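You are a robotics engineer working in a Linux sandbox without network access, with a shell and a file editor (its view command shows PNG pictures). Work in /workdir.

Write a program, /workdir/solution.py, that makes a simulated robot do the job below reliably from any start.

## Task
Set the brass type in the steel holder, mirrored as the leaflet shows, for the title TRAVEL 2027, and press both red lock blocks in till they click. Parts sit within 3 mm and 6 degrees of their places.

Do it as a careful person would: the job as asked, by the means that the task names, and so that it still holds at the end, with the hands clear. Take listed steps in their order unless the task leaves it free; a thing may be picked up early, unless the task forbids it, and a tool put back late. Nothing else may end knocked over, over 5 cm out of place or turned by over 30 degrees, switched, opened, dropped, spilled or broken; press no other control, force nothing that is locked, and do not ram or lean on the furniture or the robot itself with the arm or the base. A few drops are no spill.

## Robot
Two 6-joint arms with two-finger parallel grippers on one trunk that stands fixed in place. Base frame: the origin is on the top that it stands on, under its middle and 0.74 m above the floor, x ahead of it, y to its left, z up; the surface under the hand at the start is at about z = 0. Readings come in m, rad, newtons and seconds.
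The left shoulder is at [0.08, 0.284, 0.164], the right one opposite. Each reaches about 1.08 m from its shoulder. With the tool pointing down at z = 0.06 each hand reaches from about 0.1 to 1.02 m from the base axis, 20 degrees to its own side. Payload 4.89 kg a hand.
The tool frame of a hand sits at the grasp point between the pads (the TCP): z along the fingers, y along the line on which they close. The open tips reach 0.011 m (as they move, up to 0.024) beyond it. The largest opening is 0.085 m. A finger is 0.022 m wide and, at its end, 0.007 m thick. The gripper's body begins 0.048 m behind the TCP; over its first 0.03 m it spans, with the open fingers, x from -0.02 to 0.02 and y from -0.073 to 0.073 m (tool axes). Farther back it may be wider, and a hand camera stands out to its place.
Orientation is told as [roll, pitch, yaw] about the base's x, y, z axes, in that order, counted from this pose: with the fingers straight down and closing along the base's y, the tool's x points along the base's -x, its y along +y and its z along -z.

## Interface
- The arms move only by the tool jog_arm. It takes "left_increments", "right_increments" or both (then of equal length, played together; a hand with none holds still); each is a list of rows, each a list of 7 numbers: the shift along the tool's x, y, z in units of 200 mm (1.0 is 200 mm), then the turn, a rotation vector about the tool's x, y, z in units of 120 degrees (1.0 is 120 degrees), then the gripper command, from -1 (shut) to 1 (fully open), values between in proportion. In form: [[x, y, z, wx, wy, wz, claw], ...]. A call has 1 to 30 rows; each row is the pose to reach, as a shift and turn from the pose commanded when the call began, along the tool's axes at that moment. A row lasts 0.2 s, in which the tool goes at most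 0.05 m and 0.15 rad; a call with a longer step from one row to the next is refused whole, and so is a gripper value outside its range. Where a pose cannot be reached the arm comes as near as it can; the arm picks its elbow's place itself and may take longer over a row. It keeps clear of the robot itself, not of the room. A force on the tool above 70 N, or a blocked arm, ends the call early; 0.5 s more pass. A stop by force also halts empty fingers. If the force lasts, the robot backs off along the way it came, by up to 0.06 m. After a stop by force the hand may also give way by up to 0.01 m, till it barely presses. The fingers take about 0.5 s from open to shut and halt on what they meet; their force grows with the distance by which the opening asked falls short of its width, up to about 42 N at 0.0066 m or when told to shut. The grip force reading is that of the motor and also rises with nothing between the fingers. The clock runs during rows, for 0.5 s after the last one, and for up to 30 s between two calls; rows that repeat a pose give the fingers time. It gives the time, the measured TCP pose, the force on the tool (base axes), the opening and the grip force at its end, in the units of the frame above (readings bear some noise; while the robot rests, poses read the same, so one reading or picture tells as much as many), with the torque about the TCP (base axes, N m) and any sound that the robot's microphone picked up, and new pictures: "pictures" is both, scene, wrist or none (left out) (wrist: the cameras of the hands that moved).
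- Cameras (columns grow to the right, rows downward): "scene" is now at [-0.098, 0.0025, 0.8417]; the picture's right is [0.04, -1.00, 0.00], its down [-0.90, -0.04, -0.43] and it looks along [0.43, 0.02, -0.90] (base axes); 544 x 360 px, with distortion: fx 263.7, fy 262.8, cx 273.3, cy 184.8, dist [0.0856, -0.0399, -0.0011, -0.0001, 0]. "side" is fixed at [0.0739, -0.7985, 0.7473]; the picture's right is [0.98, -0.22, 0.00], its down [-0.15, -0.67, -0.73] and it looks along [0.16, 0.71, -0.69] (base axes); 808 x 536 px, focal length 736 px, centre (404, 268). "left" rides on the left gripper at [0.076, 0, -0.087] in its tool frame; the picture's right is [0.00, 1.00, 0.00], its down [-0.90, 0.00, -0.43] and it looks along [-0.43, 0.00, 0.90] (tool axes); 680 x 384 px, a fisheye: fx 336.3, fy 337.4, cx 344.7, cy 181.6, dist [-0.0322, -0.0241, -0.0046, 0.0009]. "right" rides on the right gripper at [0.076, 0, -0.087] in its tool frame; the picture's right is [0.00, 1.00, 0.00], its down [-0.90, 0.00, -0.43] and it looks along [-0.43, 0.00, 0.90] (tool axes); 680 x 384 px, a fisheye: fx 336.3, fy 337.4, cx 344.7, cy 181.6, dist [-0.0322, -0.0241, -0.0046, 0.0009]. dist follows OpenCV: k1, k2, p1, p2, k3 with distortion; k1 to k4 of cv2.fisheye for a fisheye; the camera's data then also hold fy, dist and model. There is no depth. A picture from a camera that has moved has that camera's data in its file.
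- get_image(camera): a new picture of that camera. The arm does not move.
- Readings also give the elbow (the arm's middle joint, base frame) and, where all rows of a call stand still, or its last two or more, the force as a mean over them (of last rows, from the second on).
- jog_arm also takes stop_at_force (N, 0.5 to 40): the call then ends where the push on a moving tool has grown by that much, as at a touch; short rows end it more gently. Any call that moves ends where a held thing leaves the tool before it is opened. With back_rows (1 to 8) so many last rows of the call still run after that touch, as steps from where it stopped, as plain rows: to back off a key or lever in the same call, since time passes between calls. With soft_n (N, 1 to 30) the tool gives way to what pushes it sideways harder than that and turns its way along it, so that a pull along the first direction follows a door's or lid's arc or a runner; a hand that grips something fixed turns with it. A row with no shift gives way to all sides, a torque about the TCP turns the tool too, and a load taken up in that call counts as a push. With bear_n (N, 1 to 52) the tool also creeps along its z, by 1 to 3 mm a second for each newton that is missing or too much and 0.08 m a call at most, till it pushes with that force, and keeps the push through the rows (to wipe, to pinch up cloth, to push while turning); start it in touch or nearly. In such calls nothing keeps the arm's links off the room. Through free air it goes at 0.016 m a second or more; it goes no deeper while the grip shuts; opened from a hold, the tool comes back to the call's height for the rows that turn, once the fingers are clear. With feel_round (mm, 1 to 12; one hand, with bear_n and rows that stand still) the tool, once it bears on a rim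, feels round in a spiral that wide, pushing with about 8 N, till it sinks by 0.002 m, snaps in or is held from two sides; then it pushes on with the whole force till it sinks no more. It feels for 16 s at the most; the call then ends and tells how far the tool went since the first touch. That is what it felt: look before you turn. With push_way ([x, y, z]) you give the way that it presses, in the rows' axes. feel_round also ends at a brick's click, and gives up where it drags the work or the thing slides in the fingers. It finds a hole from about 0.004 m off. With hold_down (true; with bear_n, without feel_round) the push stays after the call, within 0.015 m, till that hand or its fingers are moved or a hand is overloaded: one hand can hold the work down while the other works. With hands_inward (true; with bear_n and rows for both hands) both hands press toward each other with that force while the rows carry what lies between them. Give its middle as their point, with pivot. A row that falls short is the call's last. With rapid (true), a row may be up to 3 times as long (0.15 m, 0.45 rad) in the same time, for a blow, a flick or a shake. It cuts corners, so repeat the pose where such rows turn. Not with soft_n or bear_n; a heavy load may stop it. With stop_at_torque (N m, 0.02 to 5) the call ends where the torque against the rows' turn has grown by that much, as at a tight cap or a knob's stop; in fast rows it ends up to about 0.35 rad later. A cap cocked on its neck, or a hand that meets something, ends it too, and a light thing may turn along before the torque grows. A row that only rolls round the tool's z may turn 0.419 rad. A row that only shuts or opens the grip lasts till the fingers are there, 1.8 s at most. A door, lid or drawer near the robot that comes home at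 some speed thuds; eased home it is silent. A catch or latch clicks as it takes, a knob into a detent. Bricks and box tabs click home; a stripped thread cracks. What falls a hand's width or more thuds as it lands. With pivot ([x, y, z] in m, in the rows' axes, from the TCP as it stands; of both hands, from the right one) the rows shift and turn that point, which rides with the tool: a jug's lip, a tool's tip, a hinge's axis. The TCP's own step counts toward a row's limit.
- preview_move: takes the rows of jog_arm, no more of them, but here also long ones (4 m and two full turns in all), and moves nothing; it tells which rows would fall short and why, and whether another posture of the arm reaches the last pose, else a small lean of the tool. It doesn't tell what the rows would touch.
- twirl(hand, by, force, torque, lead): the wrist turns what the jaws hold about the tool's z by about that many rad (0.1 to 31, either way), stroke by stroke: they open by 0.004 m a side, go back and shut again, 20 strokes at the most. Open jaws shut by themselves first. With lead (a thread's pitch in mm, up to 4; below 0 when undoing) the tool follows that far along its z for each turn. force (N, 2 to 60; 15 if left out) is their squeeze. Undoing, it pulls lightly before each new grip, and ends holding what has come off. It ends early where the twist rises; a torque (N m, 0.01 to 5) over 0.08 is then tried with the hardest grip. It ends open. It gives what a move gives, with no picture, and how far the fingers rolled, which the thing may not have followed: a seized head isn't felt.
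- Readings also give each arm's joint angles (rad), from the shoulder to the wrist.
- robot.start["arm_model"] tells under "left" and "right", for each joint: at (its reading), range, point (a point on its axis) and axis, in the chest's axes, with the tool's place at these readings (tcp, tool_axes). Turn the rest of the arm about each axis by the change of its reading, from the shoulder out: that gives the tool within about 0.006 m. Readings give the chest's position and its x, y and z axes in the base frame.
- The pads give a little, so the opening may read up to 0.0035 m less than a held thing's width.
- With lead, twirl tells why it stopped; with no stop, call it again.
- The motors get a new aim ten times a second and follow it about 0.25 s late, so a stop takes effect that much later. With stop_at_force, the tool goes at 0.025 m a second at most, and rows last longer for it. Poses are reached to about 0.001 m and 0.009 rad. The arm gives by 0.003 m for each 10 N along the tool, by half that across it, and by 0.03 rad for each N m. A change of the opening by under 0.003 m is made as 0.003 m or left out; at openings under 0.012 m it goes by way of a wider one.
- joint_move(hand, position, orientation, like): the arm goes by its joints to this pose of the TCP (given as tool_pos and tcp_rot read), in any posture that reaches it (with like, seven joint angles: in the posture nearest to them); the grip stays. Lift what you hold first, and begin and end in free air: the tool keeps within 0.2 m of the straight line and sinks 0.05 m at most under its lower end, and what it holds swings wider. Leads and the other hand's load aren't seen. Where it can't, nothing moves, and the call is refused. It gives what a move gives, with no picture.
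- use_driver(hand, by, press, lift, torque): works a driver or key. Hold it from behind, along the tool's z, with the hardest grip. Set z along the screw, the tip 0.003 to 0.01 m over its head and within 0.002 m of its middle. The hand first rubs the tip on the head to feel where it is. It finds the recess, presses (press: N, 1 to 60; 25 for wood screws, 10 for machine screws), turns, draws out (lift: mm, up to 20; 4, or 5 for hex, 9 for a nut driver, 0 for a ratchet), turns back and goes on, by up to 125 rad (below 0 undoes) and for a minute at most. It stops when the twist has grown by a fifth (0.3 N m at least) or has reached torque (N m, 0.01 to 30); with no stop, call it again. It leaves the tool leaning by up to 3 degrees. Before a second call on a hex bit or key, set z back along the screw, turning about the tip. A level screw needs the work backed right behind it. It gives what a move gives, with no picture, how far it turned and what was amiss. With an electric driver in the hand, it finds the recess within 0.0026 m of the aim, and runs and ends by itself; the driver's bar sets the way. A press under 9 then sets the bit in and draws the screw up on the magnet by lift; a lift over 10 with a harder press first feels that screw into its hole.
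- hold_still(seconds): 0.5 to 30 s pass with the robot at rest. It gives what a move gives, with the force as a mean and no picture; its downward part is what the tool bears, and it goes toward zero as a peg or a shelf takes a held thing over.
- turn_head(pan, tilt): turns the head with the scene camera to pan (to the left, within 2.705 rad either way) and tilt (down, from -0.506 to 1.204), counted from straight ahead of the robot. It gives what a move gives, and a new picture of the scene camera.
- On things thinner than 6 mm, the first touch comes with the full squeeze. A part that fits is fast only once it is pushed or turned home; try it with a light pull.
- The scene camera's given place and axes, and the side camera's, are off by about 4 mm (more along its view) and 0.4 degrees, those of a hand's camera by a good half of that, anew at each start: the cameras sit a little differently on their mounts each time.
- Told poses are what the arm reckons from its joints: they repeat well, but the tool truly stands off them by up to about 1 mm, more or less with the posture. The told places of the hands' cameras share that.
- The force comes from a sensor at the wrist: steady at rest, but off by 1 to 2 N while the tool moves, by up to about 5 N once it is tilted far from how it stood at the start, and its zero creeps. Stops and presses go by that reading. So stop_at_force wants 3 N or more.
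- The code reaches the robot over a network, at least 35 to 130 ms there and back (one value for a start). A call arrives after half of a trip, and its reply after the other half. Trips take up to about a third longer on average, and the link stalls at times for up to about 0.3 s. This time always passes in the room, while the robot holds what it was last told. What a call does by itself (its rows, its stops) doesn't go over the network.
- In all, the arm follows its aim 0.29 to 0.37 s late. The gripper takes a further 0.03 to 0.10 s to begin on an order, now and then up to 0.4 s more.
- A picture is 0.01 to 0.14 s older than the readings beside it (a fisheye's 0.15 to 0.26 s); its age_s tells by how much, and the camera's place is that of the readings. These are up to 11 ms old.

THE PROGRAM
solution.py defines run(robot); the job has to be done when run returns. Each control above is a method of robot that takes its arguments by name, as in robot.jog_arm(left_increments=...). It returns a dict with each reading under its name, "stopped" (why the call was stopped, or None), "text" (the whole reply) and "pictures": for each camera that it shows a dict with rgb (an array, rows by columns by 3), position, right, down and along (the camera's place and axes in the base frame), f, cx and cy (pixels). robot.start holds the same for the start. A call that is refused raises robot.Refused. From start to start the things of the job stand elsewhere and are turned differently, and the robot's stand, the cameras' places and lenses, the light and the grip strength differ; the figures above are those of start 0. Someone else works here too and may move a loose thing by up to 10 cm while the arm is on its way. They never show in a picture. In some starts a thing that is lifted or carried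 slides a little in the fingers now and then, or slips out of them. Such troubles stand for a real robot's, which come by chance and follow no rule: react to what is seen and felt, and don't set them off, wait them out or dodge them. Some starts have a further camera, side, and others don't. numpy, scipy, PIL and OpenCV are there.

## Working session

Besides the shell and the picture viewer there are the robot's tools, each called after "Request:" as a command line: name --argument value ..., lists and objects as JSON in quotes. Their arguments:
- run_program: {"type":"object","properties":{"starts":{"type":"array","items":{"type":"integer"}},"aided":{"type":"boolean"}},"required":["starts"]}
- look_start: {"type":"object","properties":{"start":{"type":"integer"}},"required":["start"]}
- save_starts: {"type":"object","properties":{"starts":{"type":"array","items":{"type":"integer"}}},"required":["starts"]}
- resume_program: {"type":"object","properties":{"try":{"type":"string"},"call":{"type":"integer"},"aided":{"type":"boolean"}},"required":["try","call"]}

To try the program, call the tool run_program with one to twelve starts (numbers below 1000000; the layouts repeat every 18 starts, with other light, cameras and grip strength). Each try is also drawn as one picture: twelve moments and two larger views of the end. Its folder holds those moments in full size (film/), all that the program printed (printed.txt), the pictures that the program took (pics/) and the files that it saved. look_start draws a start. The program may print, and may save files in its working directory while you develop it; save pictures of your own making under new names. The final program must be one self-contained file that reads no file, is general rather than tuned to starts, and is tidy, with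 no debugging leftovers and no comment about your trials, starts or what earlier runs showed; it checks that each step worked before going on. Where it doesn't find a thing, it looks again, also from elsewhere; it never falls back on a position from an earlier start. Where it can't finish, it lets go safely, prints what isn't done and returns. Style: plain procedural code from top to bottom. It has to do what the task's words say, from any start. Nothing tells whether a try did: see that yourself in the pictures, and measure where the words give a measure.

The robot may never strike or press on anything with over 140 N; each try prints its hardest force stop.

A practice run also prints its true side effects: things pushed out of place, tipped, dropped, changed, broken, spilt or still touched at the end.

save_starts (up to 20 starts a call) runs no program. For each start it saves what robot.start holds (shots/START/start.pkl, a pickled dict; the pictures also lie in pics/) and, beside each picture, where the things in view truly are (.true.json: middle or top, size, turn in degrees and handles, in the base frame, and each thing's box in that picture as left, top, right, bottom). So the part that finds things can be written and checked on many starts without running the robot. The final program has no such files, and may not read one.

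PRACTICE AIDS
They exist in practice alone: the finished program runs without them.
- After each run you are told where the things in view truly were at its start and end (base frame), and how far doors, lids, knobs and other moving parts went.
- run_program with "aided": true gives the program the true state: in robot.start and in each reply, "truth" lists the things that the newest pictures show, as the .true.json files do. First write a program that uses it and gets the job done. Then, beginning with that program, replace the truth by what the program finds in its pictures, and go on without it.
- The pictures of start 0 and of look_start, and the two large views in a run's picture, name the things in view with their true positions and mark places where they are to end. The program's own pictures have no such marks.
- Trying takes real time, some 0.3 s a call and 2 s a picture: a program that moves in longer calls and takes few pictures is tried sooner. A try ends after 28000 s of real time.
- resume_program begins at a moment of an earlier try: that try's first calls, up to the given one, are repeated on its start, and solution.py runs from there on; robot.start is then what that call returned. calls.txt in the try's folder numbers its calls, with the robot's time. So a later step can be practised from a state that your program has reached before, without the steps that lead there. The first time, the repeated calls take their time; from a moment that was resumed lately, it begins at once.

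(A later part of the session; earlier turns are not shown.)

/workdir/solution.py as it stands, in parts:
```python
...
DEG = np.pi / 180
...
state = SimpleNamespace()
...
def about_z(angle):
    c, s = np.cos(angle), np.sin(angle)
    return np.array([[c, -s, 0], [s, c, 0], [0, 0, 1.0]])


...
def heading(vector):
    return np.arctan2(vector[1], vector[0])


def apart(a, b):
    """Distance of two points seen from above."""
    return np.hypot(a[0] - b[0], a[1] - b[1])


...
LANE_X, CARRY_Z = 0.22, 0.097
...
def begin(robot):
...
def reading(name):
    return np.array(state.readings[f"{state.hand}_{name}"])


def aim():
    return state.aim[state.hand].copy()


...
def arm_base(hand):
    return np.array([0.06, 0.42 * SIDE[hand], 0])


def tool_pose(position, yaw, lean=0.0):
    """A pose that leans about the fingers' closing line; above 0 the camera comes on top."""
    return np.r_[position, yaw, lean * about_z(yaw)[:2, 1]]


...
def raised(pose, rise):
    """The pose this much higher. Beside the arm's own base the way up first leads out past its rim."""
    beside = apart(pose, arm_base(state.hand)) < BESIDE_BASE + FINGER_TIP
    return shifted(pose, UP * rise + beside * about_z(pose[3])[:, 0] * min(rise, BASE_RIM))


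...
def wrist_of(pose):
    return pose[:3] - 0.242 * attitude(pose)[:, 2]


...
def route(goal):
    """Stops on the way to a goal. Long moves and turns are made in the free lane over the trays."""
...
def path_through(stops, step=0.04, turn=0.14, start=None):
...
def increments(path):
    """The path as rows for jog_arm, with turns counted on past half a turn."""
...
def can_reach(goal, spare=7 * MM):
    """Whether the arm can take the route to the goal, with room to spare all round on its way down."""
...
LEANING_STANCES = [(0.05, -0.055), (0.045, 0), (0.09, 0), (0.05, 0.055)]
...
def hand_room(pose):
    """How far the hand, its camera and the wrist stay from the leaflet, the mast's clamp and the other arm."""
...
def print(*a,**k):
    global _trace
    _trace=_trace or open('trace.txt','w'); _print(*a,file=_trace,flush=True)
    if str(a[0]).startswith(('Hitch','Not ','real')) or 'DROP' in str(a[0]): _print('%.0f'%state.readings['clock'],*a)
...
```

Request:
run_program --starts '[61,62,52,54,55,56,57,66,67,70,63,64]' --aided true

```text
start 61: the program ran to its end; ended at 802 s after 491 calls; force stops 0; side effects: none; picture: runs/031_start61/film.png
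truly, at the start (base frame, m): steel type holder middle [0.197, 0.015, 0.015], turned -102.0 degrees; letter t type middle [0.221, 0.214, 0.02], turned -90.0 degrees; letter r type middle [0.174, -0.324, 0.012], turned 15.0 degrees; letter a type middle [0.121, 0.248, 0.012], turned -19.0 degrees; letter v type middle [0.221, -0.174, 0.02], turned -90.0 degrees; letter e type middle [0.256, 0.369, 0.012], turned 17.0 degrees; letter l type middle [0.159, -0.226, 0.02], turned -90.0 degrees; diamond type middle [0.221, -0.226, 0.02], turned -90.0 degrees; figure two type middle [0.159, 0.214, 0.02], turned -90.0 degrees; figure nought type middle [0.216, 0.36, 0.012], turned 132.0 degrees; figure two type middle [0.221, -0.122, 0.02], turned -90.0 degrees; figure seven type middle [0.241, -0.325, 0.012], turned 12.0 degrees; diamond type middle [0.257, 0.242, 0.012], turned 177.0 degrees; red lock block middle [0.148, 0.365, 0.013], turned 126.0 degrees; red lock block middle [0.159, -0.278, 0.021], turned -90.0 degrees; type leaflet middle [0.432, 0.02, 0.133], turned -100.0 degrees
truly, at the end (base frame, m): steel type holder middle [0.197, 0.015, 0.015], turned -102.0 degrees; letter t type middle [0.183, -0.04, 0.03], turned -102.0 degrees; letter r type middle [0.186, -0.022, 0.03], turned -102.0 degrees; letter a type middle [0.19, -0.005, 0.03], turned -102.0 degrees; letter v type middle [0.194, 0.013, 0.03], turned -102.0 degrees; letter e type middle [0.197, 0.031, 0.03], turned -102.0 degrees; letter l type middle [0.202, 0.048, 0.03], turned -102.0 degrees; diamond type middle [0.14, -0.031, 0.03], turned -102.0 degrees; figure two type middle [0.151, 0.022, 0.03], turned -102.0 degrees; figure nought type middle [0.147, 0.005, 0.03], turned 78.0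 degrees; figure two type middle [0.143, -0.013, 0.03], turned -102.0 degrees; figure seven type middle [0.155, 0.04, 0.03], turned -102.0 degrees; diamond type middle [0.158, 0.057, 0.03], turned 78.0 degrees; red lock block middle [0.206, 0.069, 0.031], turned -102.0 degrees; red lock block middle [0.163, 0.078, 0.031], turned -102.0 degrees
802 real 1098.5463738441467

start 62: the program ran to its end; ended at 1163 s after 573 calls; force stops 0; side effects: none; picture: runs/031_start62/film.png
truly, at the start (base frame, m): steel type holder middle [0.164, 0.0, 0.015], turned 175.0 degrees; letter t type middle [0.221, 0.214, 0.02], turned -90.0 degrees; letter r type middle [0.177, -0.328, 0.012], turned 23.0 degrees; letter a type middle [0.159, 0.266, 0.02], turned -90.0 degrees; letter v type middle [0.121, -0.248, 0.012], turned 178.0 degrees; letter e type middle [0.221, 0.318, 0.02], turned -90.0 degrees; letter l type middle [0.159, -0.226, 0.02], turned -90.0 degrees; diamond type middle [0.221, -0.226, 0.02], turned -90.0 degrees; figure two type middle [0.159, 0.214, 0.02], turned -90.0 degrees; figure nought type middle [0.175, 0.371, 0.012], turned -152.0 degrees; figure two type middle [0.221, -0.122, 0.02], turned -90.0 degrees; figure seven type middle [0.159, -0.174, 0.02], turned -90.0 degrees; diamond type middle [0.121, 0.139, 0.012], turned -91.0 degrees; red lock block middle [0.222, 0.361, 0.013], turned 167.0 degrees; red lock block middle [0.127, -0.32, 0.013], turned 108.0 degrees; type leaflet middle [0.42, 0.055, 0.133], turned -107.0 degrees
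truly, at the end (base frame, m): steel type holder middle [0.164, 0.0, 0.015], turned 175.0 degrees; letter t type middle [0.108, 0.008, 0.03], turned 175.0 degrees; letter r type middle [0.125, 0.006, 0.03], turned 175.0 degrees; letter a type middle [0.143, 0.005, 0.03], turned 175.0 degrees; letter v type middle [0.161, 0.003, 0.03], turned 175.0 degrees; letter e type middle [0.179, 0.001, 0.03], turned 175.0 degrees; letter l type middle [0.197, 0.0, 0.03], turned 175.0 degrees; diamond type middle [0.201, 0.044, 0.03], turned 175.0 degrees; figure two type middle [0.165, 0.047, 0.03], turned 175.0 degrees; figure nought type middle [0.147, 0.049, 0.03], turned -5.0 degrees; figure two type middle [0.129, 0.05, 0.03], turned 175.0 degrees; figure seven type middle [0.183, 0.046, 0.03], turned 175.0 degrees; diamond type middle [0.111, 0.052, 0.03], turned -5.0 degrees; red lock block middle [0.219, -0.002, 0.031], turned -5.0 degrees; red lock block middle [0.222, 0.042, 0.031], turned -4.0 degrees
317 Hitch with the V: the fingers did not close on the V as they should.
1163 real 1461.0531678199768

start 52: the program ran to its end; ended at 833 s after 412 calls; force stops 0; side effects: none; picture: runs/031_start52/film.png
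truly, at the start (base frame, m): steel type holder middle [0.212, 0.011, 0.015], turned -89.0 degrees; letter t type middle [0.221, 0.214, 0.02], turned -90.0 degrees; letter r type middle [0.221, -0.278, 0.02], turned -90.0 degrees; letter a type middle [0.159, 0.266, 0.02], turned -90.0 degrees; letter v type middle [0.221, -0.174, 0.02], turned -90.0 degrees; letter e type middle [0.221, 0.318, 0.02], turned -90.0 degrees; letter l type middle [0.145, -0.315, 0.012], turned 77.0 degrees; diamond type middle [0.266, -0.117, 0.012], turned -85.0 degrees; figure two type middle [0.159, 0.214, 0.02], turned -90.0 degrees; figure nought type middle [0.221, 0.266, 0.02], turned -90.0 degrees; figure two type middle [0.23, -0.331, 0.012], turned -123.0 degrees; figure seven type middle [0.159, -0.174, 0.02], turned -90.0 degrees; diamond type middle [0.221, 0.162, 0.02], turned -90.0 degrees; red lock block middle [0.225, 0.367, 0.013], turned -141.0 degrees; red lock block middle [0.159, -0.278, 0.021], turned -90.0 degrees; type leaflet middle [0.44, 0.005, 0.133], turned -79.0 degrees
truly, at the end (base frame, m): steel type holder middle [0.213, 0.011, 0.015], turned -89.0 degrees; letter t type middle [0.21, -0.046, 0.03], turned -89.0 degrees; letter r type middle [0.21, -0.028, 0.03], turned -89.0 degrees; letter a type middle [0.21, -0.01, 0.03], turned -89.0 degrees; letter v type middle [0.21, 0.008, 0.03], turned -89.0 degrees; letter e type middle [0.21, 0.026, 0.03], turned -90.0 degrees; letter l type middle [0.209, 0.044, 0.03], turned -90.0 degrees; diamond type middle [0.166, -0.046, 0.03], turned -89.0 degrees; figure two type middle [0.166, 0.008, 0.03], turned -89.0 degrees; figure nought type middle [0.166, -0.01, 0.03], turned -89.0 degrees; figure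 two type middle [0.166, -0.028, 0.03], turned -89.0 degrees; figure seven type middle [0.165, 0.026, 0.03], turned -89.0 degrees; diamond type middle [0.165, 0.044, 0.03], turned -89.0 degrees; red lock block middle [0.165, 0.065, 0.031], turned -89.0 degrees; red lock block middle [0.209, 0.066, 0.031], turned -90.0 degrees
266 Hitch with the V: a part slipped out of the fingers.
651 Hitch with the 7: a part slipped out of the fingers.
833 real 1104.6046092510223

start 54: the program ran to its end; ended at 820 s after 405 calls; force stops 0; side effects: none; picture: runs/031_start54/film.png
truly, at the start (base frame, m): steel type holder middle [0.195, -0.033, 0.015], turned 91.0 degrees; letter t type middle [0.221, 0.164, 0.02], turned -90.0 degrees; letter r type middle [0.228, -0.327, 0.02], turned -90.0 degrees; letter a type middle [0.159, 0.216, 0.02], turned -90.0 degrees; letter v type middle [0.228, -0.223, 0.02], turned -90.0 degrees; letter e type middle [0.254, 0.317, 0.012], turned -179.0 degrees; letter l type middle [0.166, -0.275, 0.02], turned -90.0 degrees; diamond type middle [0.228, -0.275, 0.02], turned -90.0 degrees; figure two type middle [0.217, 0.31, 0.012], turned 75.0 degrees; figure nought type middle [0.221, 0.216, 0.02], turned -90.0 degrees; figure two type middle [0.228, -0.171, 0.02], turned -90.0 degrees; figure seven type middle [0.222, -0.368, 0.012], turned 160.0 degrees; diamond type middle [0.221, 0.112, 0.02], turned -90.0 degrees; red lock block middle [0.159, 0.268, 0.021], turned -90.0 degrees; red lock block middle [0.166, -0.327, 0.021], turned -90.0 degrees; type leaflet middle [0.435, -0.018, 0.133], turned -102.0 degrees
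truly, at the end (base frame, m): steel type holder middle [0.195, -0.033, 0.015], turned 91.0 degrees; letter t type middle [0.197, 0.024, 0.03], turned 91.0 degrees; letter r type middle [0.197, 0.006, 0.03], turned 91.0 degrees; letter a type middle [0.198, -0.012, 0.03], turned 91.0 degrees; letter v type middle [0.198, -0.03, 0.03], turned 91.0 degrees; letter e type middle [0.199, -0.048, 0.03], turned 91.0 degrees; letter l type middle [0.199, -0.066, 0.03], turned 91.0 degrees; diamond type middle [0.241, 0.025, 0.03], turned -89.0 degrees; figure two type middle [0.242, -0.029, 0.03], turned 91.0 degrees; figure nought type middle [0.242, -0.011, 0.03], turned -89.0 degrees; figure two type middle [0.241, 0.007, 0.03], turned 91.0 degrees; figure seven type middle [0.242, -0.047, 0.03], turned 91.0 degrees; diamond type middle [0.243, -0.065, 0.03], turned -89.0 degrees; red lock block middle [0.243, -0.087, 0.031], turned -90.0 degrees; red lock block middle [0.199, -0.087, 0.031], turned 91.0 degrees
820 real 1076.394202709198

start 55: the program ran to its end; ended at 1010 s after 504 calls; force stops 0; side effects: none; picture: runs/031_start55/film.png
truly, at the start (base frame, m): steel type holder middle [0.2, -0.09, 0.015], turned -79.0 degrees; letter t type middle [0.115, 0.131, 0.009], turned -179.0 degrees; letter r type middle [0.221, -0.378, 0.02], turned -90.0 degrees; letter a type middle [0.172, 0.165, 0.02], turned -91.0 degrees; letter v type middle [0.259, -0.322, 0.012], turned 169.0 degrees; letter e type middle [0.235, 0.216, 0.02], turned -91.0 degrees; letter l type middle [0.159, -0.326, 0.02], turned -90.0 degrees; diamond type middle [0.221, -0.326, 0.02], turned -90.0 degrees; figure two type middle [0.171, 0.113,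 0.02], turned -91.0 degrees; figure nought type middle [0.162, 0.269, 0.012], turned -82.0 degrees; figure two type middle [0.221, -0.222, 0.02], turned -90.0 degrees; figure seven type middle [0.159, -0.274, 0.02], turned -90.0 degrees; diamond type middle [0.232, 0.06, 0.02], turned -91.0 degrees; red lock block middle [0.173, 0.217, 0.021], turned -91.0 degrees; red lock block middle [0.228, -0.43, 0.013], turned -17.0 degrees; type leaflet middle [0.439, -0.068, 0.133], turned -89.0 degrees
truly, at the end (base frame, m): steel type holder middle [0.2, -0.09, 0.015], turned -79.0 degrees; letter t type middle [0.208, -0.146, 0.03], turned -79.0 degrees; letter r type middle [0.204, -0.128, 0.03], turned -79.0 degrees; letter a type middle [0.201, -0.111, 0.03], turned -79.0 degrees; letter v type middle [0.197, -0.093, 0.03], turned -79.0 degrees; letter e type middle [0.194, -0.075, 0.03], turned -79.0 degrees; letter l type middle [0.191, -0.058, 0.03], turned -79.0 degrees; diamond type middle [0.147, -0.066, 0.03], turned -79.0 degrees; figure two type middle [0.154, -0.101, 0.03], turned -79.0 degrees; figure nought type middle [0.158, -0.119, 0.03], turned -79.0 degrees; figure two type middle [0.161, -0.137, 0.03], turned -79.0 degrees; figure seven type middle [0.15, -0.084, 0.03], turned -79.0 degrees; diamond type middle [0.165, -0.154, 0.03], turned -79.0 degrees; red lock block middle [0.143, -0.045, 0.031], turned -79.0 degrees; red lock block middle [0.186, -0.037, 0.031], turned -79.0 degrees
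1010 real 1315.975182056427

start 56: the program ran to its end; ended at 976 s after 486 calls; force stops 0; side effects: none; picture: runs/031_start56/film.png
truly, at the start (base frame, m): steel type holder middle [0.216, 0.028, 0.015], turned -80.0 degrees; letter t type middle [0.221, 0.214, 0.02], turned -90.0 degrees; letter r type middle [0.195, -0.329, 0.012], turned -161.0 degrees; letter a type middle [0.159, 0.266, 0.02], turned -90.0 degrees; letter v type middle [0.221, -0.165, 0.02], turned -84.0 degrees; letter e type middle [0.232, 0.367, 0.012], turned 118.0 degrees; letter l type middle [0.166, -0.224, 0.02], turned -84.0 degrees; diamond type middle [0.135, -0.33, 0.012], turned -139.0 degrees; figure two type middle [0.189, 0.362, 0.012], turned -46.0 degrees; figure nought type middle [0.259, 0.214, 0.012], turned 20.0 degrees; figure two type middle [0.216, -0.113, 0.02], turned -84.0 degrees; figure seven type middle [0.16, -0.172, 0.02], turned -84.0 degrees; diamond type middle [0.221, 0.162, 0.02], turned -90.0 degrees; red lock block middle [0.121, 0.26, 0.013], turned 177.0 degrees; red lock block middle [0.171, -0.275, 0.021], turned -84.0 degrees; type leaflet middle [0.436, 0.004, 0.133], turned -89.0 degrees
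truly, at the end (base frame, m): steel type holder middle [0.216, 0.028, 0.015], turned -80.0 degrees; letter t type middle [0.223, -0.029, 0.03], turned -80.0 degrees; letter r type middle [0.22, -0.011, 0.03], turned -80.0 degrees; letter a type middle [0.216, 0.007, 0.03], turned -80.0 degrees; letter v type middle [0.213, 0.025, 0.03], turned -80.0 degrees; letter e type middle [0.21, 0.042, 0.03], turned -80.0 degrees; letter l type middle [0.207, 0.06, 0.03], turned -80.0 degrees; diamond type middle [0.163, 0.052, 0.03], turned -80.0 degrees; figure two type middle [0.17, 0.017, 0.03], turned -80.0 degrees; figure nought type middle [0.174, -0.001, 0.03], turned -80.0 degrees; figure two type middle [0.177, -0.019, 0.03], turned -80.0 degrees; figure seven type middle [0.167, 0.034, 0.03], turned -80.0 degrees; diamond type middle [0.18, -0.037, 0.03], turned -80.0 degrees; red lock block middle [0.16, 0.073, 0.031], turned -80.0 degrees; red lock block middle [0.203, 0.081, 0.031], turned -79.0 degrees
262 Hitch with the V: a part slipped out of the fingers.
331 Hitch with the V: the brass is not where it was seen.
976 real 1279.003814458847

start 57: the program ran to its end; ended at 895 s after 446 calls; force stops 0; side effects: none; picture: runs/031_start57/film.png
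truly, at the start (base frame, m): steel type holder middle [0.184, 0.005, 0.015], turned -5.0 degrees; letter t type middle [0.148, 0.363, 0.012], turned 64.0 degrees; letter r type middle [0.221, -0.278, 0.02], turned -90.0 degrees; letter a type middle [0.154, 0.259, 0.02], turned -78.0 degrees; letter v type middle [0.221, -0.174, 0.02], turned -90.0 degrees; letter e type middle [0.209, 0.368, 0.012], turned -116.0 degrees; letter l type middle [0.159, -0.226, 0.02], turned -90.0 degrees; diamond type middle [0.221, -0.226, 0.02], turned -90.0 degrees; figure two type middle [0.127, 0.149, 0.012], turned 96.0 degrees; figure nought type middle [0.215, 0.272, 0.02], turned -78.0 degrees; figure two type middle [0.221, -0.122, 0.02], turned -90.0 degrees; figure seven type middle [0.159, -0.174, 0.02], turned -90.0 degrees; diamond type middle [0.236, 0.17, 0.02], turned -78.0 degrees; red lock block middle [0.143, 0.31, 0.021], turned -78.0 degrees; red lock block middle [0.218, -0.324, 0.013], turned -16.0 degrees; type leaflet middle [0.429, 0.053, 0.133], turned -92.0 degrees
truly, at the end (base frame, m): steel type holder middle [0.184, 0.005, 0.015], turned -5.0 degrees; letter t type middle [0.24, -0.002, 0.03], turned -5.0 degrees; letter r type middle [0.222, -0.001, 0.03], turned -5.0 degrees; letter a type middle [0.205, 0.001, 0.03], turned -5.0 degrees; letter v type middle [0.187, 0.002, 0.03], turned -5.0 degrees; letter e type middle [0.169, 0.004, 0.03], turned -5.0 degrees; letter l type middle [0.151, 0.005, 0.03], turned -5.0 degrees; diamond type middle [0.237, -0.046, 0.03], turned -5.0 degrees; figure two type middle [0.219, -0.044, 0.03], turned -5.0 degrees; figure nought type middle [0.201, -0.043, 0.03], turned -5.0 degrees; figure two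 type middle [0.183, -0.041, 0.03], turned -5.0 degrees; figure seven type middle [0.165, -0.04, 0.03], turned -5.0 degrees; diamond type middle [0.147, -0.038, 0.03], turned -5.0 degrees; red lock block middle [0.126, -0.037, 0.031], turned -5.0 degrees; red lock block middle [0.129, 0.007, 0.031], turned 175.0 degrees
672 Hitch with the 7: a part slipped out of the fingers.
784 Hitch with the lock: a part slipped out of the fingers.
895 real 1220.4957036972046

start 66: the program ran to its end; ended at 1199 s after 591 calls; force stops 0; side effects: none; picture: runs/031_start66/film.png
truly, at the start (base frame, m): steel type holder middle [0.226, 0.02, 0.015], turned 99.0 degrees; letter t type middle [0.245, 0.361, 0.012], turned -67.0 degrees; letter r type middle [0.259, -0.17, 0.012], turned -4.0 degrees; letter a type middle [0.159, 0.266, 0.02], turned -90.0 degrees; letter v type middle [0.221, -0.174, 0.02], turned -90.0 degrees; letter e type middle [0.221, 0.318, 0.02], turned -90.0 degrees; letter l type middle [0.102, -0.266, 0.009], turned -169.0 degrees; diamond type middle [0.221, -0.226, 0.02], turned -90.0 degrees; figure two type middle [0.187, 0.355, 0.012], turned 90.0 degrees; figure nought type middle [0.221, 0.266, 0.02], turned -90.0 degrees; figure two type middle [0.221, -0.122, 0.02], turned -90.0 degrees; figure seven type middle [0.177, -0.327, 0.012], turned -150.0 degrees; diamond type middle [0.221, 0.162, 0.02], turned -90.0 degrees; red lock block middle [0.159, 0.318, 0.021], turned -90.0 degrees; red lock block middle [0.125, -0.32, 0.013], turned -133.0 degrees; type leaflet middle [0.426, 0.027, 0.133], turned -91.0 degrees
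truly, at the end (base frame, m): steel type holder middle [0.226, 0.02, 0.015], turned 99.0 degrees; letter t type middle [0.22, 0.077, 0.03], turned 99.0 degrees; letter r type middle [0.223, 0.059, 0.03], turned 99.0 degrees; letter a type middle [0.226, 0.041, 0.03], turned 99.0 degrees; letter v type middle [0.229, 0.024, 0.03], turned 99.0 degrees; letter e type middle [0.231, 0.006, 0.03], turned 99.0 degrees; letter l type middle [0.235, -0.012, 0.03], turned 99.0 degrees; diamond type middle [0.263, 0.084, 0.03], turned -81.0 degrees; figure two type middle [0.272, 0.031, 0.03], turned 100.0 degrees; figure nought type middle [0.269, 0.049, 0.03], turned -80.0 degrees; figure two type middle [0.266, 0.066, 0.03], turned 100.0 degrees; figure seven type middle [0.275, 0.013, 0.03], turned 100.0 degrees; diamond type middle [0.278, -0.005, 0.03], turned -80.0 degrees; red lock block middle [0.281, -0.026, 0.031], turned 99.0 degrees; red lock block middle [0.238, -0.033, 0.031], turned -81.0 degrees
151 Hitch with the A: a part slipped out of the fingers.
189 Hitch with the A: a part slipped out of the fingers.
562 Hitch with the L: the L has shifted in the fingers.
1199 real 1533.5526521205902

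start 67: the program ran to its end; ended at 1183 s after 575 calls; force stops 0; side effects: none; picture: runs/031_start67/film.png
truly, at the start (base frame, m): steel type holder middle [0.185, -0.081, 0.015], turned -20.0 degrees; letter t type middle [0.276, 0.137, 0.009], turned -175.0 degrees; letter r type middle [0.174, -0.417, 0.012], turned 77.0 degrees; letter a type middle [0.159, 0.166, 0.02], turned -90.0 degrees; letter v type middle [0.221, -0.274, 0.02], turned -90.0 degrees; letter e type middle [0.221, 0.218, 0.02], turned -90.0 degrees; letter l type middle [0.241, -0.429, 0.012], turned -60.0 degrees; diamond type middle [0.221, -0.326, 0.02], turned -90.0 degrees; figure two type middle [0.159, 0.114, 0.02], turned -90.0 degrees; figure nought type middle [0.185, 0.256, 0.012], turned 73.0 degrees; figure two type middle [0.221, -0.222, 0.02], turned -90.0 degrees; figure seven type middle [0.159, -0.274, 0.02], turned -90.0 degrees; diamond type middle [0.221, 0.062, 0.02], turned -90.0 degrees; red lock block middle [0.25, 0.26, 0.013], turned -69.0 degrees; red lock block middle [0.159, -0.378, 0.021], turned -90.0 degrees; teal t-shirt middle [0.433, -0.68, 0.03], its own corners (two of the hem, then the upper outer ends) [[0.356, -0.659, 0.002], [0.422, -0.709, 0.005], [0.421, -0.766, 0.001], [0.378, -0.591, 0.001]], the middle of its top edge [0.532, -0.705, 0.009], 18% lying open
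truly, at the end (base frame, m): steel type holder middle [0.185, -0.081, 0.015], turned -20.0 degrees; letter t type middle [0.238, -0.103, 0.03], turned -20.0 degrees; letter r type middle [0.173, -0.489, 0.012], turned 72.0 degrees; letter a type middle [0.159, 0.166, 0.02], turned -90.0 degrees; letter v type middle [0.221, -0.272, 0.02], turned -90.0 degrees; letter e type middle [0.221, 0.218, 0.02], turned -90.0 degrees; letter l type middle [0.241, -0.429, 0.012], turned -60.0 degrees; diamond type middle [0.22, -0.324, 0.02], turned -90.0 degrees; figure two type middle [0.159, 0.114, 0.02], turned -90.0 degrees; figure nought type middle [0.185, 0.256, 0.012], turned 73.0 degrees; figure two type middle [0.221, -0.22, 0.02], turned -90.0 degrees; figure seven type middle [0.159, -0.272, 0.02], turned -90.0 degrees; diamond type middle [0.221, 0.062, 0.02], turned -90.0 degrees; red lock block middle [0.25, 0.26, 0.013], turned -69.0 degrees; red lock block middle [0.158, -0.376, 0.021], turned -90.0 degrees
396 Hitch with the R: the fingers did not close on the R as they should.
1183 Not done: the R is not set.
1183 Not done: the A is not set.
1183 Not done: the V is not set.
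1183 Not done: the E is not set.
1183 Not done: the L is not set.
1183 Not done: the lock is not set.
1183 Not done: the diamond is not set.
1183 Not done: the 2 is not set.
1183 Not done: the 0 is not set.
1183 Not done: the 2 is not set.
1183 Not done: the 7 is not set.
1183 Not done: the diamond is not set.
1183 Not done: the lock is not set.
1183 real 1483.2207670211792

start 70: the program ran to its end; ended at 767 s after 380 calls; force stops 0; side effects: none; picture: runs/031_start70/film.png
truly, at the start (base frame, m): steel type holder middle [0.212, 0.011, 0.015], turned -89.0 degrees; letter t type middle [0.221, 0.214, 0.02], turned -90.0 degrees; letter r type middle [0.221, -0.278, 0.02], turned -90.0 degrees; letter a type middle [0.159, 0.266, 0.02], turned -90.0 degrees; letter v type middle [0.221, -0.174, 0.02], turned -90.0 degrees; letter e type middle [0.221, 0.318, 0.02], turned -90.0 degrees; letter l type middle [0.145, -0.315, 0.012], turned 77.0 degrees; diamond type middle [0.266, -0.117, 0.012], turned -85.0 degrees; figure two type middle [0.159, 0.214, 0.02], turned -90.0 degrees; figure nought type middle [0.221, 0.266, 0.02], turned -90.0 degrees; figure two type middle [0.23, -0.331, 0.012], turned -123.0 degrees; figure seven type middle [0.159, -0.174, 0.02], turned -90.0 degrees; diamond type middle [0.221, 0.162, 0.02], turned -90.0 degrees; red lock block middle [0.225, 0.367, 0.013], turned -141.0 degrees; red lock block middle [0.159, -0.278, 0.021], turned -90.0 degrees; type leaflet middle [0.44, 0.005, 0.133], turned -79.0 degrees
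truly, at the end (base frame, m): steel type holder middle [0.213, 0.011, 0.015], turned -89.0 degrees; letter t type middle [0.21, -0.046, 0.03], turned -89.0 degrees; letter r type middle [0.21, -0.028, 0.03], turned -89.0 degrees; letter a type middle [0.21, -0.01, 0.03], turned -89.0 degrees; letter v type middle [0.209, 0.008, 0.03], turned -89.0 degrees; letter e type middle [0.21, 0.026, 0.03], turned -89.0 degrees; letter l type middle [0.209, 0.044, 0.03], turned -89.0 degrees; diamond type middle [0.166, -0.046, 0.03], turned -89.0 degrees; figure two type middle [0.165, 0.008, 0.03], turned -89.0 degrees; figure nought type middle [0.166, -0.01, 0.03], turned -89.0 degrees; figure two type middle [0.166, -0.028, 0.03], turned -89.0 degrees; figure seven type middle [0.165, 0.026, 0.03], turned -89.0 degrees; diamond type middle [0.165, 0.044, 0.03], turned -89.0 degrees; red lock block middle [0.165, 0.065, 0.031], turned -89.0 degrees; red lock block middle [0.209, 0.065, 0.031], turned -90.0 degrees
766 real 1024.79230427742

start 63: the program ran to its end; ended at 1079 s after 552 calls; force stops 0; side effects: none; picture: runs/031_start63/film.png
truly, at the start (base frame, m): steel type holder middle [0.229, 0.012, 0.015], turned -88.0 degrees; letter t type middle [0.221, 0.214, 0.02], turned -90.0 degrees; letter r type middle [0.13, -0.33, 0.012], turned -49.0 degrees; letter a type middle [0.159, 0.266, 0.02], turned -90.0 degrees; letter v type middle [0.221, -0.174, 0.02], turned -90.0 degrees; letter e type middle [0.151, 0.368, 0.012], turned -6.0 degrees; letter l type middle [0.159, -0.226, 0.02], turned -90.0 degrees; diamond type middle [0.221, -0.226, 0.02], turned -90.0 degrees; figure two type middle [0.159, 0.214, 0.02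], turned -90.0 degrees; figure nought type middle [0.224, 0.36, 0.012], turned 49.0 degrees; figure two type middle [0.1, -0.138, 0.009], turned 2.0 degrees; figure seven type middle [0.159, -0.174, 0.02], turned -90.0 degrees; diamond type middle [0.221, 0.162, 0.02], turned -90.0 degrees; red lock block middle [0.159, 0.318, 0.021], turned -90.0 degrees; red lock block middle [0.159, -0.278, 0.021], turned -90.0 degrees; type leaflet middle [0.438, -0.011, 0.133], turned -93.0 degrees
truly, at the end (base frame, m): steel type holder middle [0.146, 0.034, 0.015], turned -89.0 degrees; letter t type middle [0.144, -0.023, 0.03], turned -89.0 degrees; letter r type middle [0.144, -0.005, 0.03], turned -89.0 degrees; letter a type middle [0.143, 0.013, 0.03], turned -89.0 degrees; letter v type middle [0.143, 0.031, 0.03], turned -89.0 degrees; letter e type middle [0.142, 0.049, 0.03], turned -89.0 degrees; letter l type middle [0.142, 0.067, 0.03], turned -89.0 degrees; diamond type middle [0.101, -0.024, 0.03], turned -89.0 degrees; figure two type middle [0.099, 0.03, 0.03], turned -89.0 degrees; figure nought type middle [0.099, 0.012, 0.03], turned 91.0 degrees; figure two type middle [0.1, -0.006, 0.03], turned -89.0 degrees; figure seven type middle [0.099, 0.048, 0.03], turned -89.0 degrees; diamond type middle [0.098, 0.066, 0.03], turned -89.0 degrees; red lock block middle [0.098, 0.087, 0.031], turned -89.0 degrees; red lock block middle [0.142, 0.088, 0.031], turned -89.0 degrees
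1078 real 1321.1871678829193

start 64: the program ran to its end; ended at 932 s after 461 calls; force stops 0; side effects: none; picture: runs/031_start64/film.png
truly, at the start (base frame, m): steel type holder middle [0.202, -0.068, 0.015], turned 82.0 degrees; letter t type middle [0.221, 0.114, 0.02], turned -90.0 degrees; letter r type middle [0.169, -0.426, 0.012], turned -64.0 degrees; letter a type middle [0.159, 0.166, 0.02], turned -90.0 degrees; letter v type middle [0.121, -0.292, 0.012], turned 13.0 degrees; letter e type middle [0.221, 0.218, 0.02], turned -90.0 degrees; letter l type middle [0.159, -0.326, 0.02], turned -90.0 degrees; diamond type middle [0.263, -0.305, 0.012], turned 23.0 degrees; figure two type middle [0.221, 0.264, 0.012], turned 2.0 degrees; figure nought type middle [0.221, 0.166, 0.02], turned -90.0 degrees; figure two type middle [0.221, -0.222, 0.02], turned -90.0 degrees; figure seven type middle [0.259, -0.225, 0.012], turned 166.0 degrees; diamond type middle [0.156, 0.268, 0.012], turned -118.0 degrees; red lock block middle [0.159, 0.218, 0.021], turned -90.0 degrees; red lock block middle [0.256, -0.415, 0.013], turned -34.0 degrees; teal t-shirt middle [0.433, -0.68, 0.03], its own corners (two of the hem, then the upper outer ends) [[0.356, -0.659, 0.002], [0.422, -0.709, 0.005], [0.421, -0.766, 0.001], [0.378, -0.591, 0.001]], the middle of its top edge [0.532, -0.705, 0.009], 18% lying open
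truly, at the end (base frame, m): steel type holder middle [0.202, -0.068, 0.015], turned 82.0 degrees; letter t type middle [0.214, -0.012, 0.03], turned 82.0 degrees; letter r type middle [0.211, -0.03, 0.03], turned 82.0 degrees; letter a type middle [0.208, -0.048, 0.03], turned 82.0 degrees; letter v type middle [0.206, -0.066, 0.03], turned 82.0 degrees; letter e type middle [0.203, -0.084, 0.03], turned 82.0 degrees; letter l type middle [0.201, -0.102, 0.03], turned 82.0 degrees; diamond type middle [0.257, -0.019, 0.03], turned -98.0 degrees; figure two type middle [0.249, -0.072, 0.03], turned 82.0 degrees; figure nought type middle [0.252, -0.054, 0.03], turned -98.0 degrees; figure two type middle [0.254, -0.037, 0.03], turned 82.0 degrees; figure seven type middle [0.247, -0.09, 0.03], turned 82.0 degrees; diamond type middle [0.244, -0.108, 0.03], turned -98.0 degrees; red lock block middle [0.241, -0.129, 0.031], turned -98.0 degrees; red lock block middle [0.197, -0.123, 0.031], turned -98.0 degrees
242 Hitch with the R: a part slipped out of the fingers.
932 real 1183.3320031166077
```

```bash
cd /workdir && awk '$1>330 || /^Hitch/' runs/031_start67/trace.txt | cut -c1-330 | grep -v "fit_holder\|^Not" | head -50; sed -n 1,8p runs/031_start67/trace.txt | cut -c1-900
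```

```text
 373.3 r examine(brass[ 176.1 -405.     4.1] y80.5 up[ 0.9 -0.1  0.4] s0.57?)
 382.6   stock 4 views [R[ 174.8 -417.1   11.5] y76.9 up[0. 0. 1.] s0.96] gone []
 382.6 r move_aside(R[ 174.8 -417.1   11.5] y76.9 up[0. 0. 1.] s0.96)
 382.6 r pick(R[ 174.8 -417.1   11.5] y76.9 up[0. 0. 1.] s0.96, 6.0553, 0.7679, 0.0000, 0.0000)
 388.1 r   refit(view, R[ 174.8 -417.1   11.5] y76.9 up[0. 0. 1.] s0.96) -> R[ 174.9 -417.3   11.5] y77.3 up[0. 0. 1.] s0.97
 391.7 r   touch([ 203.8 -423.8   30.3]) -> 0.0000
 393.6 r   touch([ 188.2 -420.3   30.3]) -> 0.0056
 394.6 r   touch([ 193.7 -421.5   30.3]) -> 0.0000
Hitch with the R: the fingers did not close on the R as they should.
 409.3   stock 4 views [R[ 173.6 -489.4   11.5] y72.1 up[0. 0. 1.] s0.96?] gone []
 409.3 r examine(R[ 173.6 -489.4   11.5] y72.1 up[0. 0. 1.] s0.96?)
 409.3 r hand_over(R[ 173.6 -489.4   11.5] y72.1 up[0. 0. 1.] s0.96?)
 409.3 r examine(R[ 173.6 -489.4   11.5] y72.1 up[0. 0. 1.] s0.96?)
 409.3 r hand_over(R[ 173.6 -489.4   11.5] y72.1 up[0. 0. 1.] s0.96?)
 409.3 r examine(R[ 173.6 -489.4   11.5] y72.1 up[0. 0. 1.] s0.96?)
 409.3 r hand_over(R[ 173.6 -489.4   11.5] y72.1 up[0. 0. 1.] s0.96?)
 409.3 r examine(R[ 173.6 -489.4   11.5] y72.1 up[0. 0. 1.] s0.96?)
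 409.3 r hand_over(R[ 173.6 -489.4   11.5] y72.1 up[0. 0. 1.] s0.96?)
 409.3 r change_hands()
 452.6 l examine(R[ 173.6 -489.4   11.5] y72.1 up[0. 0. 1.] s0.96?)
 452.6 l hand_over(R[ 173.6 -489.4   11.5] y72.1 up[0. 0. 1.] s0.96?)
 452.6 l change_hands()
 477.9 r examine(R[ 173.6 -489.4   11.5] y72.1 up[0. 0. 1.] s0.96?)
 477.9 r hand_over(R[ 173.6 -489.4   11.5] y72.1 up[0. 0. 1.] s0.96?)
 477.9 r change_hands()
 504.9 l examine(R[ 173.6 -489.4   11.5] y72.1 up[0. 0. 1.] s0.96?)
 504.9 l hand_over(R[ 173.6 -489.4   11.5] y72.1 up[0. 0. 1.] s0.96?)
 504.9 l change_hands()
 530.4 r survey()
 544.2   stock 7 views [E[221.6 218.6  19.5] y-89.6 up[0. 0. 1.] s0.96] gone []
 544.2 r change_hands()
 594.8 l survey()
 607.5   stock 6 views 0 views gone []
 607.5 l change_hands()
 646.9 r survey()
 659.3   stock 6 views [E[221.1 218.6  23.5] y-89.8 up[0. 0. 1.] s0.96] gone []
 659.3 r change_hands()
 698.8 l survey()
 715.5   stock 8 views [0[184.7 244.3  29.5] y73.9 up[0. 0. 1.] s0.88?] gone []
 715.5 l change_hands()
 773.9 r survey()
 790.6   stock 8 views [A[159.6 167.8  23.5] y-89.6 up[0. 0. 1.] s0.95] gone ['0']
 790.6 r change_hands()
 842.1 l survey()
 860.9   stock 8 views [E[221.2 218.4  19.5] y-89.8 up[0. 0. 1.] s0.93, 2[159.8 114.3  23.5] y-90.5 up[0. 0. 1.] s0.93, A[159.5 166.3  19.5] y-90.7 up[0. 0. 1.] s0.91] gone []
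 860.9 l change_hands()
 920.6 r survey()
 939.3   stock 8 views [2[160.  114.9  19.5] y-90.3 up[0. 0. 1.] s0.95] gone []
 939.3 r change_hands()
 991.5 l survey()
  22.6 r survey()
  36.9 r locate_holder(7 views)
         fit_holder 4 H[ 177.3 -103.9] -20.14 n388 sh0.92 d [-4.3  2.4  4.6] [ 2.9  1.6 -4.9 -0.4  2.4  0. ]
  82.5   stock 7 views [diamond[221.3  62.4  19.5] y90.2 up[0. 0. 1.] s0.98, 0[185.3 256.7  11.5] y73.7 up[0. 0. 1.] s0.97, A[159.5 166.6  19.5] y-89.9 up[0. 0. 1.] s0.96, 2[159.6 114.3  19.5] y-90.5 up[0. 0. 1.] s0.96, E[221.5 218.4  23.5] y-89.8 up[0. 0. 1.] s0.95, 2[ 221.7 -221.7   23.5] y-90.6 up[0. 0. 1.] s0.97?, lock[250.8 260.6  13. ] y111.0 up[0. 0. 1.] s0.76?, brass[274.8 138.4   9. ] y-178.1 up[-1.  0. -0.] s0.62?] gone []
  82.5 r examine(brass[274.8 138.4   9. ] y-178.1 up[-1.  0. -0.] s0.62?)
 123.1   stock 4 views [brass[277.3 138.2   9. ] y0.6 up[ 1.  0. -0.] s0.60?] gone []
 123.1 r turn_up(brass[277.3 138.2   9. ] y0.6 up[ 1.  0. -0.] s0.60)
 123.1 r move_aside(brass[277.3 138.2   9. ] y0.6 up[ 1.  0. -0.] s0.60)
```

View /workdir/runs/031_start67/film.png

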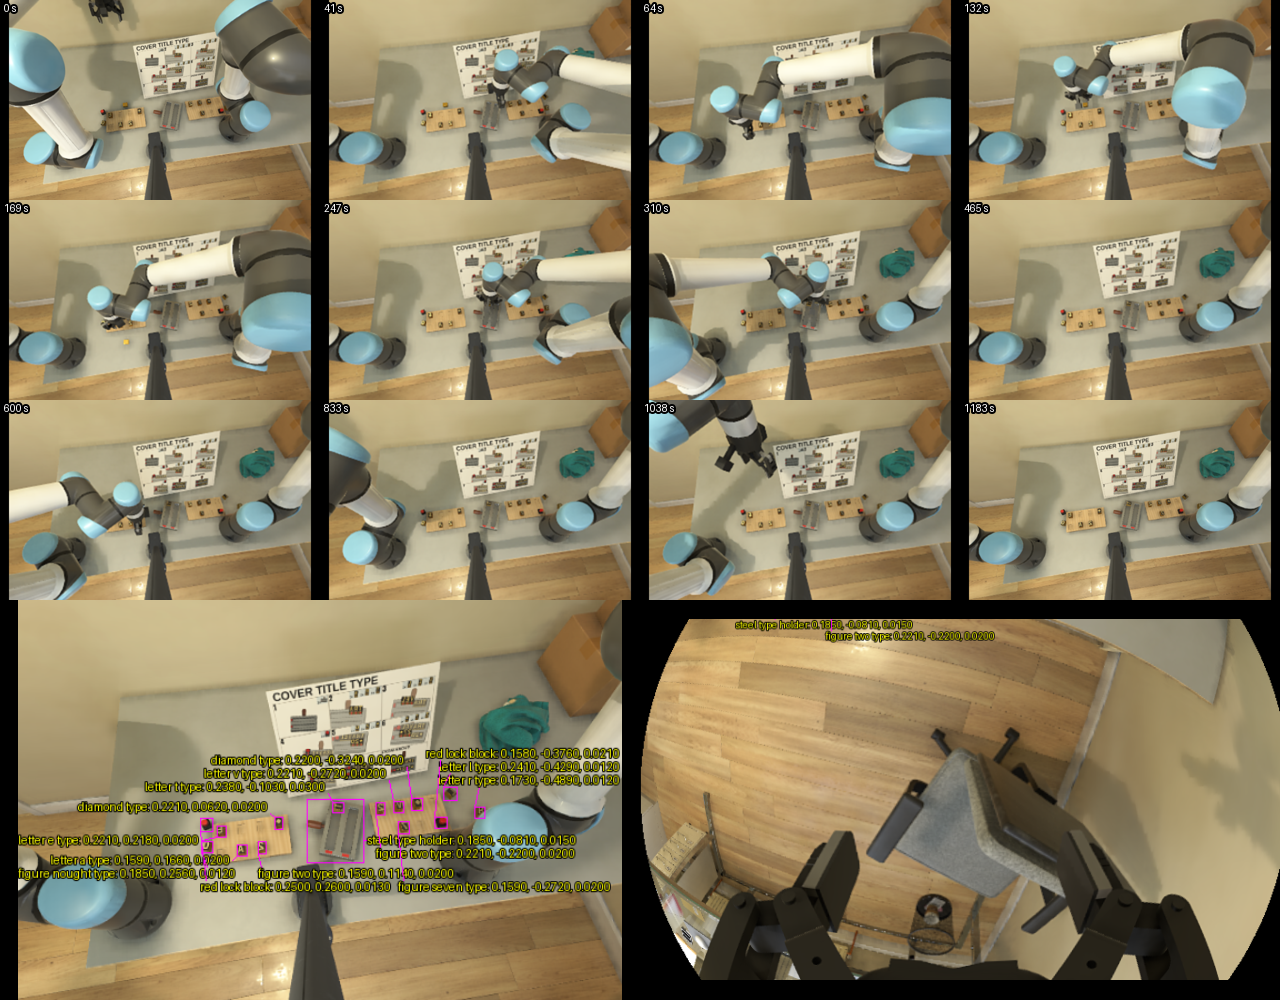

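```bash
cd /workdir && cat dev/jg.py; python3 dev/jg.py 031_start67 385 411 | cut -c1-260; grep -n "" runs/031_start67/calls.txt | awk -F'[: ]+' '{print}' | sed -n '175,235p' | cut -c1-120
```

```text
import pickle,numpy as np,sys
np.set_printoptions(suppress=True,linewidth=220)
J=pickle.load(open(f'/workdir/runs/{sys.argv[1]}/jogs.pkl','rb')); a,b=float(sys.argv[2]),float(sys.argv[3])
for j in J:
    if a<j[0]<b: print(round(j[0],1),j[1][0],(j[2][:3]*1000).round(0),np.degrees(j[2][3:]).round(0),'->',(j[3]*1000).round(1),np.degrees(j[4]).round(0),'w',j[5],j[6],list(j[7].values()),str(j[8])[:70] if j[8] else '')
388.1 r [ 204. -424.   80.] [-13.  10.  43.] -> [ 203.6 -424.    81.1] [ -0.  44. -13.] w 0.0251 [-1.1  0.   2.9] ['wrist'] 
389.5 r [ 204. -424.   64.] [-13.  10.  43.] -> [ 203.8 -423.6   64.2] [  0.  44. -12.] w 0.0251 [-1.5  0.   2.2] [] 
391.7 r [ 204. -424.   30.] [-13.  10.  43.] -> [ 204.3 -424.2   30.3] [ -0.  44. -13.] w 0.0251 [-1.8 -1.8  4.2] [4] 
393.6 r [ 188. -420.   30.] [-13.  10.  43.] -> [ 193.6 -422.    30.3] [ -0.  44. -13.] w 0.0251 [-2.3 -1.6  2.1] [4] stopped in row 6 (right hand): the force on the tool changed by as muc
394.6 r [ 194. -422.   30.] [-13.  10.  43.] -> [ 193.8 -422.    30.3] [ -0.  44. -13.] w 0.0251 [-2.3 -1.8  2.1] [4] 
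395.7 r [ 194. -422.   30.] [-13.  10.  43.] -> [ 193.8 -422.    30.2] [ -0.  44. -13.] w 0.0 [-1.1 -0.5  1.7] [] 
396.9 r [ 194. -422.   30.] [-13.  10.  43.] -> [ 193.8 -422.    30.2] [ -0.  44. -13.] w 0.0099 [-1.1 -0.5  1.6] [] 
398.7 r [ 206. -424.   97.] [-13.  10.  43.] -> [ 206.9 -424.4   96.4] [ -0.  44. -13.] w 0.0099 [-0.7 -0.3  1.6] [] 
404.2 r [ 243. -477.   97.] [-1.  0. 30.] -> [ 243.  -477.2   97.1] [ 0. 30. -1.] w 0.0853 [-1.3 -0.4  0.9] ['wrist'] 
405.9 r [ 239. -422.   97.] [-1.  0. 30.] -> [ 238.5 -421.8   96.7] [ 0. 30. -1.] w 0.0853 [-1.3 -0.3  1.6] ['wrist'] 
407.6 r [ 284. -423.   97.] [-1.  0. 30.] -> [ 283.8 -423.    97.3] [ 0. 30. -1.] w 0.0853 [-1.4 -0.5  0.7] ['wrist'] 
409.3 r [ 244. -367.   97.] [-1.  0. 30.] -> [ 244.4 -366.9   96.9] [ 0. 30. -1.] w 0.0853 [-1.1 -1.4  1.1] ['wrist'] 
175:175 380.9 s jog_arm
176:176 381.0 s preview_move
177:177 382.6 s jog_arm
178:178 383.2 s preview_move
179:179 383.3 s preview_move
180:180 383.5 s preview_move
181:181 383.6 s preview_move
182:182 388.1 s jog_arm
183:183 389.5 s jog_arm
184:184 391.7 s jog_arm
185:185 393.6 s jog_arm
186:186 394.6 s jog_arm
187:187 395.7 s jog_arm
188:188 396.9 s jog_arm
189:189 398.7 s jog_arm
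190:190 398.8 s preview_move
191:191 404.2 s jog_arm
192:192 404.3 s preview_move
193:193 405.9 s jog_arm
194:194 406.0 s preview_move
195:195 407.6 s jog_arm
196:196 407.7 s preview_move
197:197 409.3 s jog_arm
198:198 417.5 s preview_move
199:199 417.6 s preview_move
200:200 417.7 s preview_move
201:201 417.8 s preview_move
202:202 417.9 s preview_move
203:203 418.0 s preview_move
204:204 418.1 s preview_move
205:205 418.2 s preview_move
206:206 418.3 s preview_move
207:207 418.4 s preview_move
208:208 418.4 s preview_move
209:209 418.6 s preview_move
210:210 418.7 s preview_move
211:211 418.8 s preview_move
212:212 418.9 s preview_move
213:213 419.0 s preview_move
214:214 419.1 s preview_move
215:215 419.1 s preview_move
216:216 419.2 s preview_move
217:217 419.4 s preview_move
218:218 419.5 s preview_move
219:219 419.6 s preview_move
220:220 419.7 s preview_move
221:221 419.8 s preview_move
222:222 419.9 s preview_move
223:223 420.0 s preview_move
224:224 420.1 s preview_move
225:225 420.2 s preview_move
226:226 420.3 s preview_move
227:227 420.4 s preview_move
228:228 420.5 s preview_move
229:229 420.6 s preview_move
230:230 420.7 s preview_move
231:231 420.8 s preview_move
232:232 420.9 s preview_move
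233:233 421.0 s preview_move
234:234 421.1 s preview_move
235:235 421.2 s preview_move
```

```bash
cd /workdir && cat > dev/probe1.py <<'E'


def why(goal):
    drop = max(0, CARRY_Z - goal[2])
    *lead, above = route(raised(goal, drop))
    path = path_through(lead, 0.3, 1.2)
    n=len(path)
    path += path_through([above], start=path[-1])
    t=state.robot.preview_move(**increments(path[-30:]))["text"]
    print('goal',(goal[:3]*1000).round(),np.degrees(goal[3:]).round(),'lead',n,'rows',len(path),t[:700].replace('\n',' | '))
    for p in path: print('      ',(p[:3]*1000).round(),np.degrees(p[3:]).round(),'wrist',(wrist_of(p)*1000).round(), round(apart(wrist_of(p),arm_base(state.hand))*1000))
def run(robot):
    np.set_printoptions(suppress=True)
    begin(robot); state.hand='right'
    print(aim(), reading('joint angles'))
    foot=np.array([.1736,-.4894,0]); outward=heading(foot-arm_base('right'))
    for leaning in LEANING_STANCES[:3]:
        pose=tool_pose(foot + about_z(outward) @ np.r_[leaning, CARRY_Z], outward, 30 * DEG)
        print(hand_room(pose), can_reach(pose)); why(pose)
E
cat src/[a-z]_*.py dev/probe1.py > solution.py
```

```text
(no output)
```

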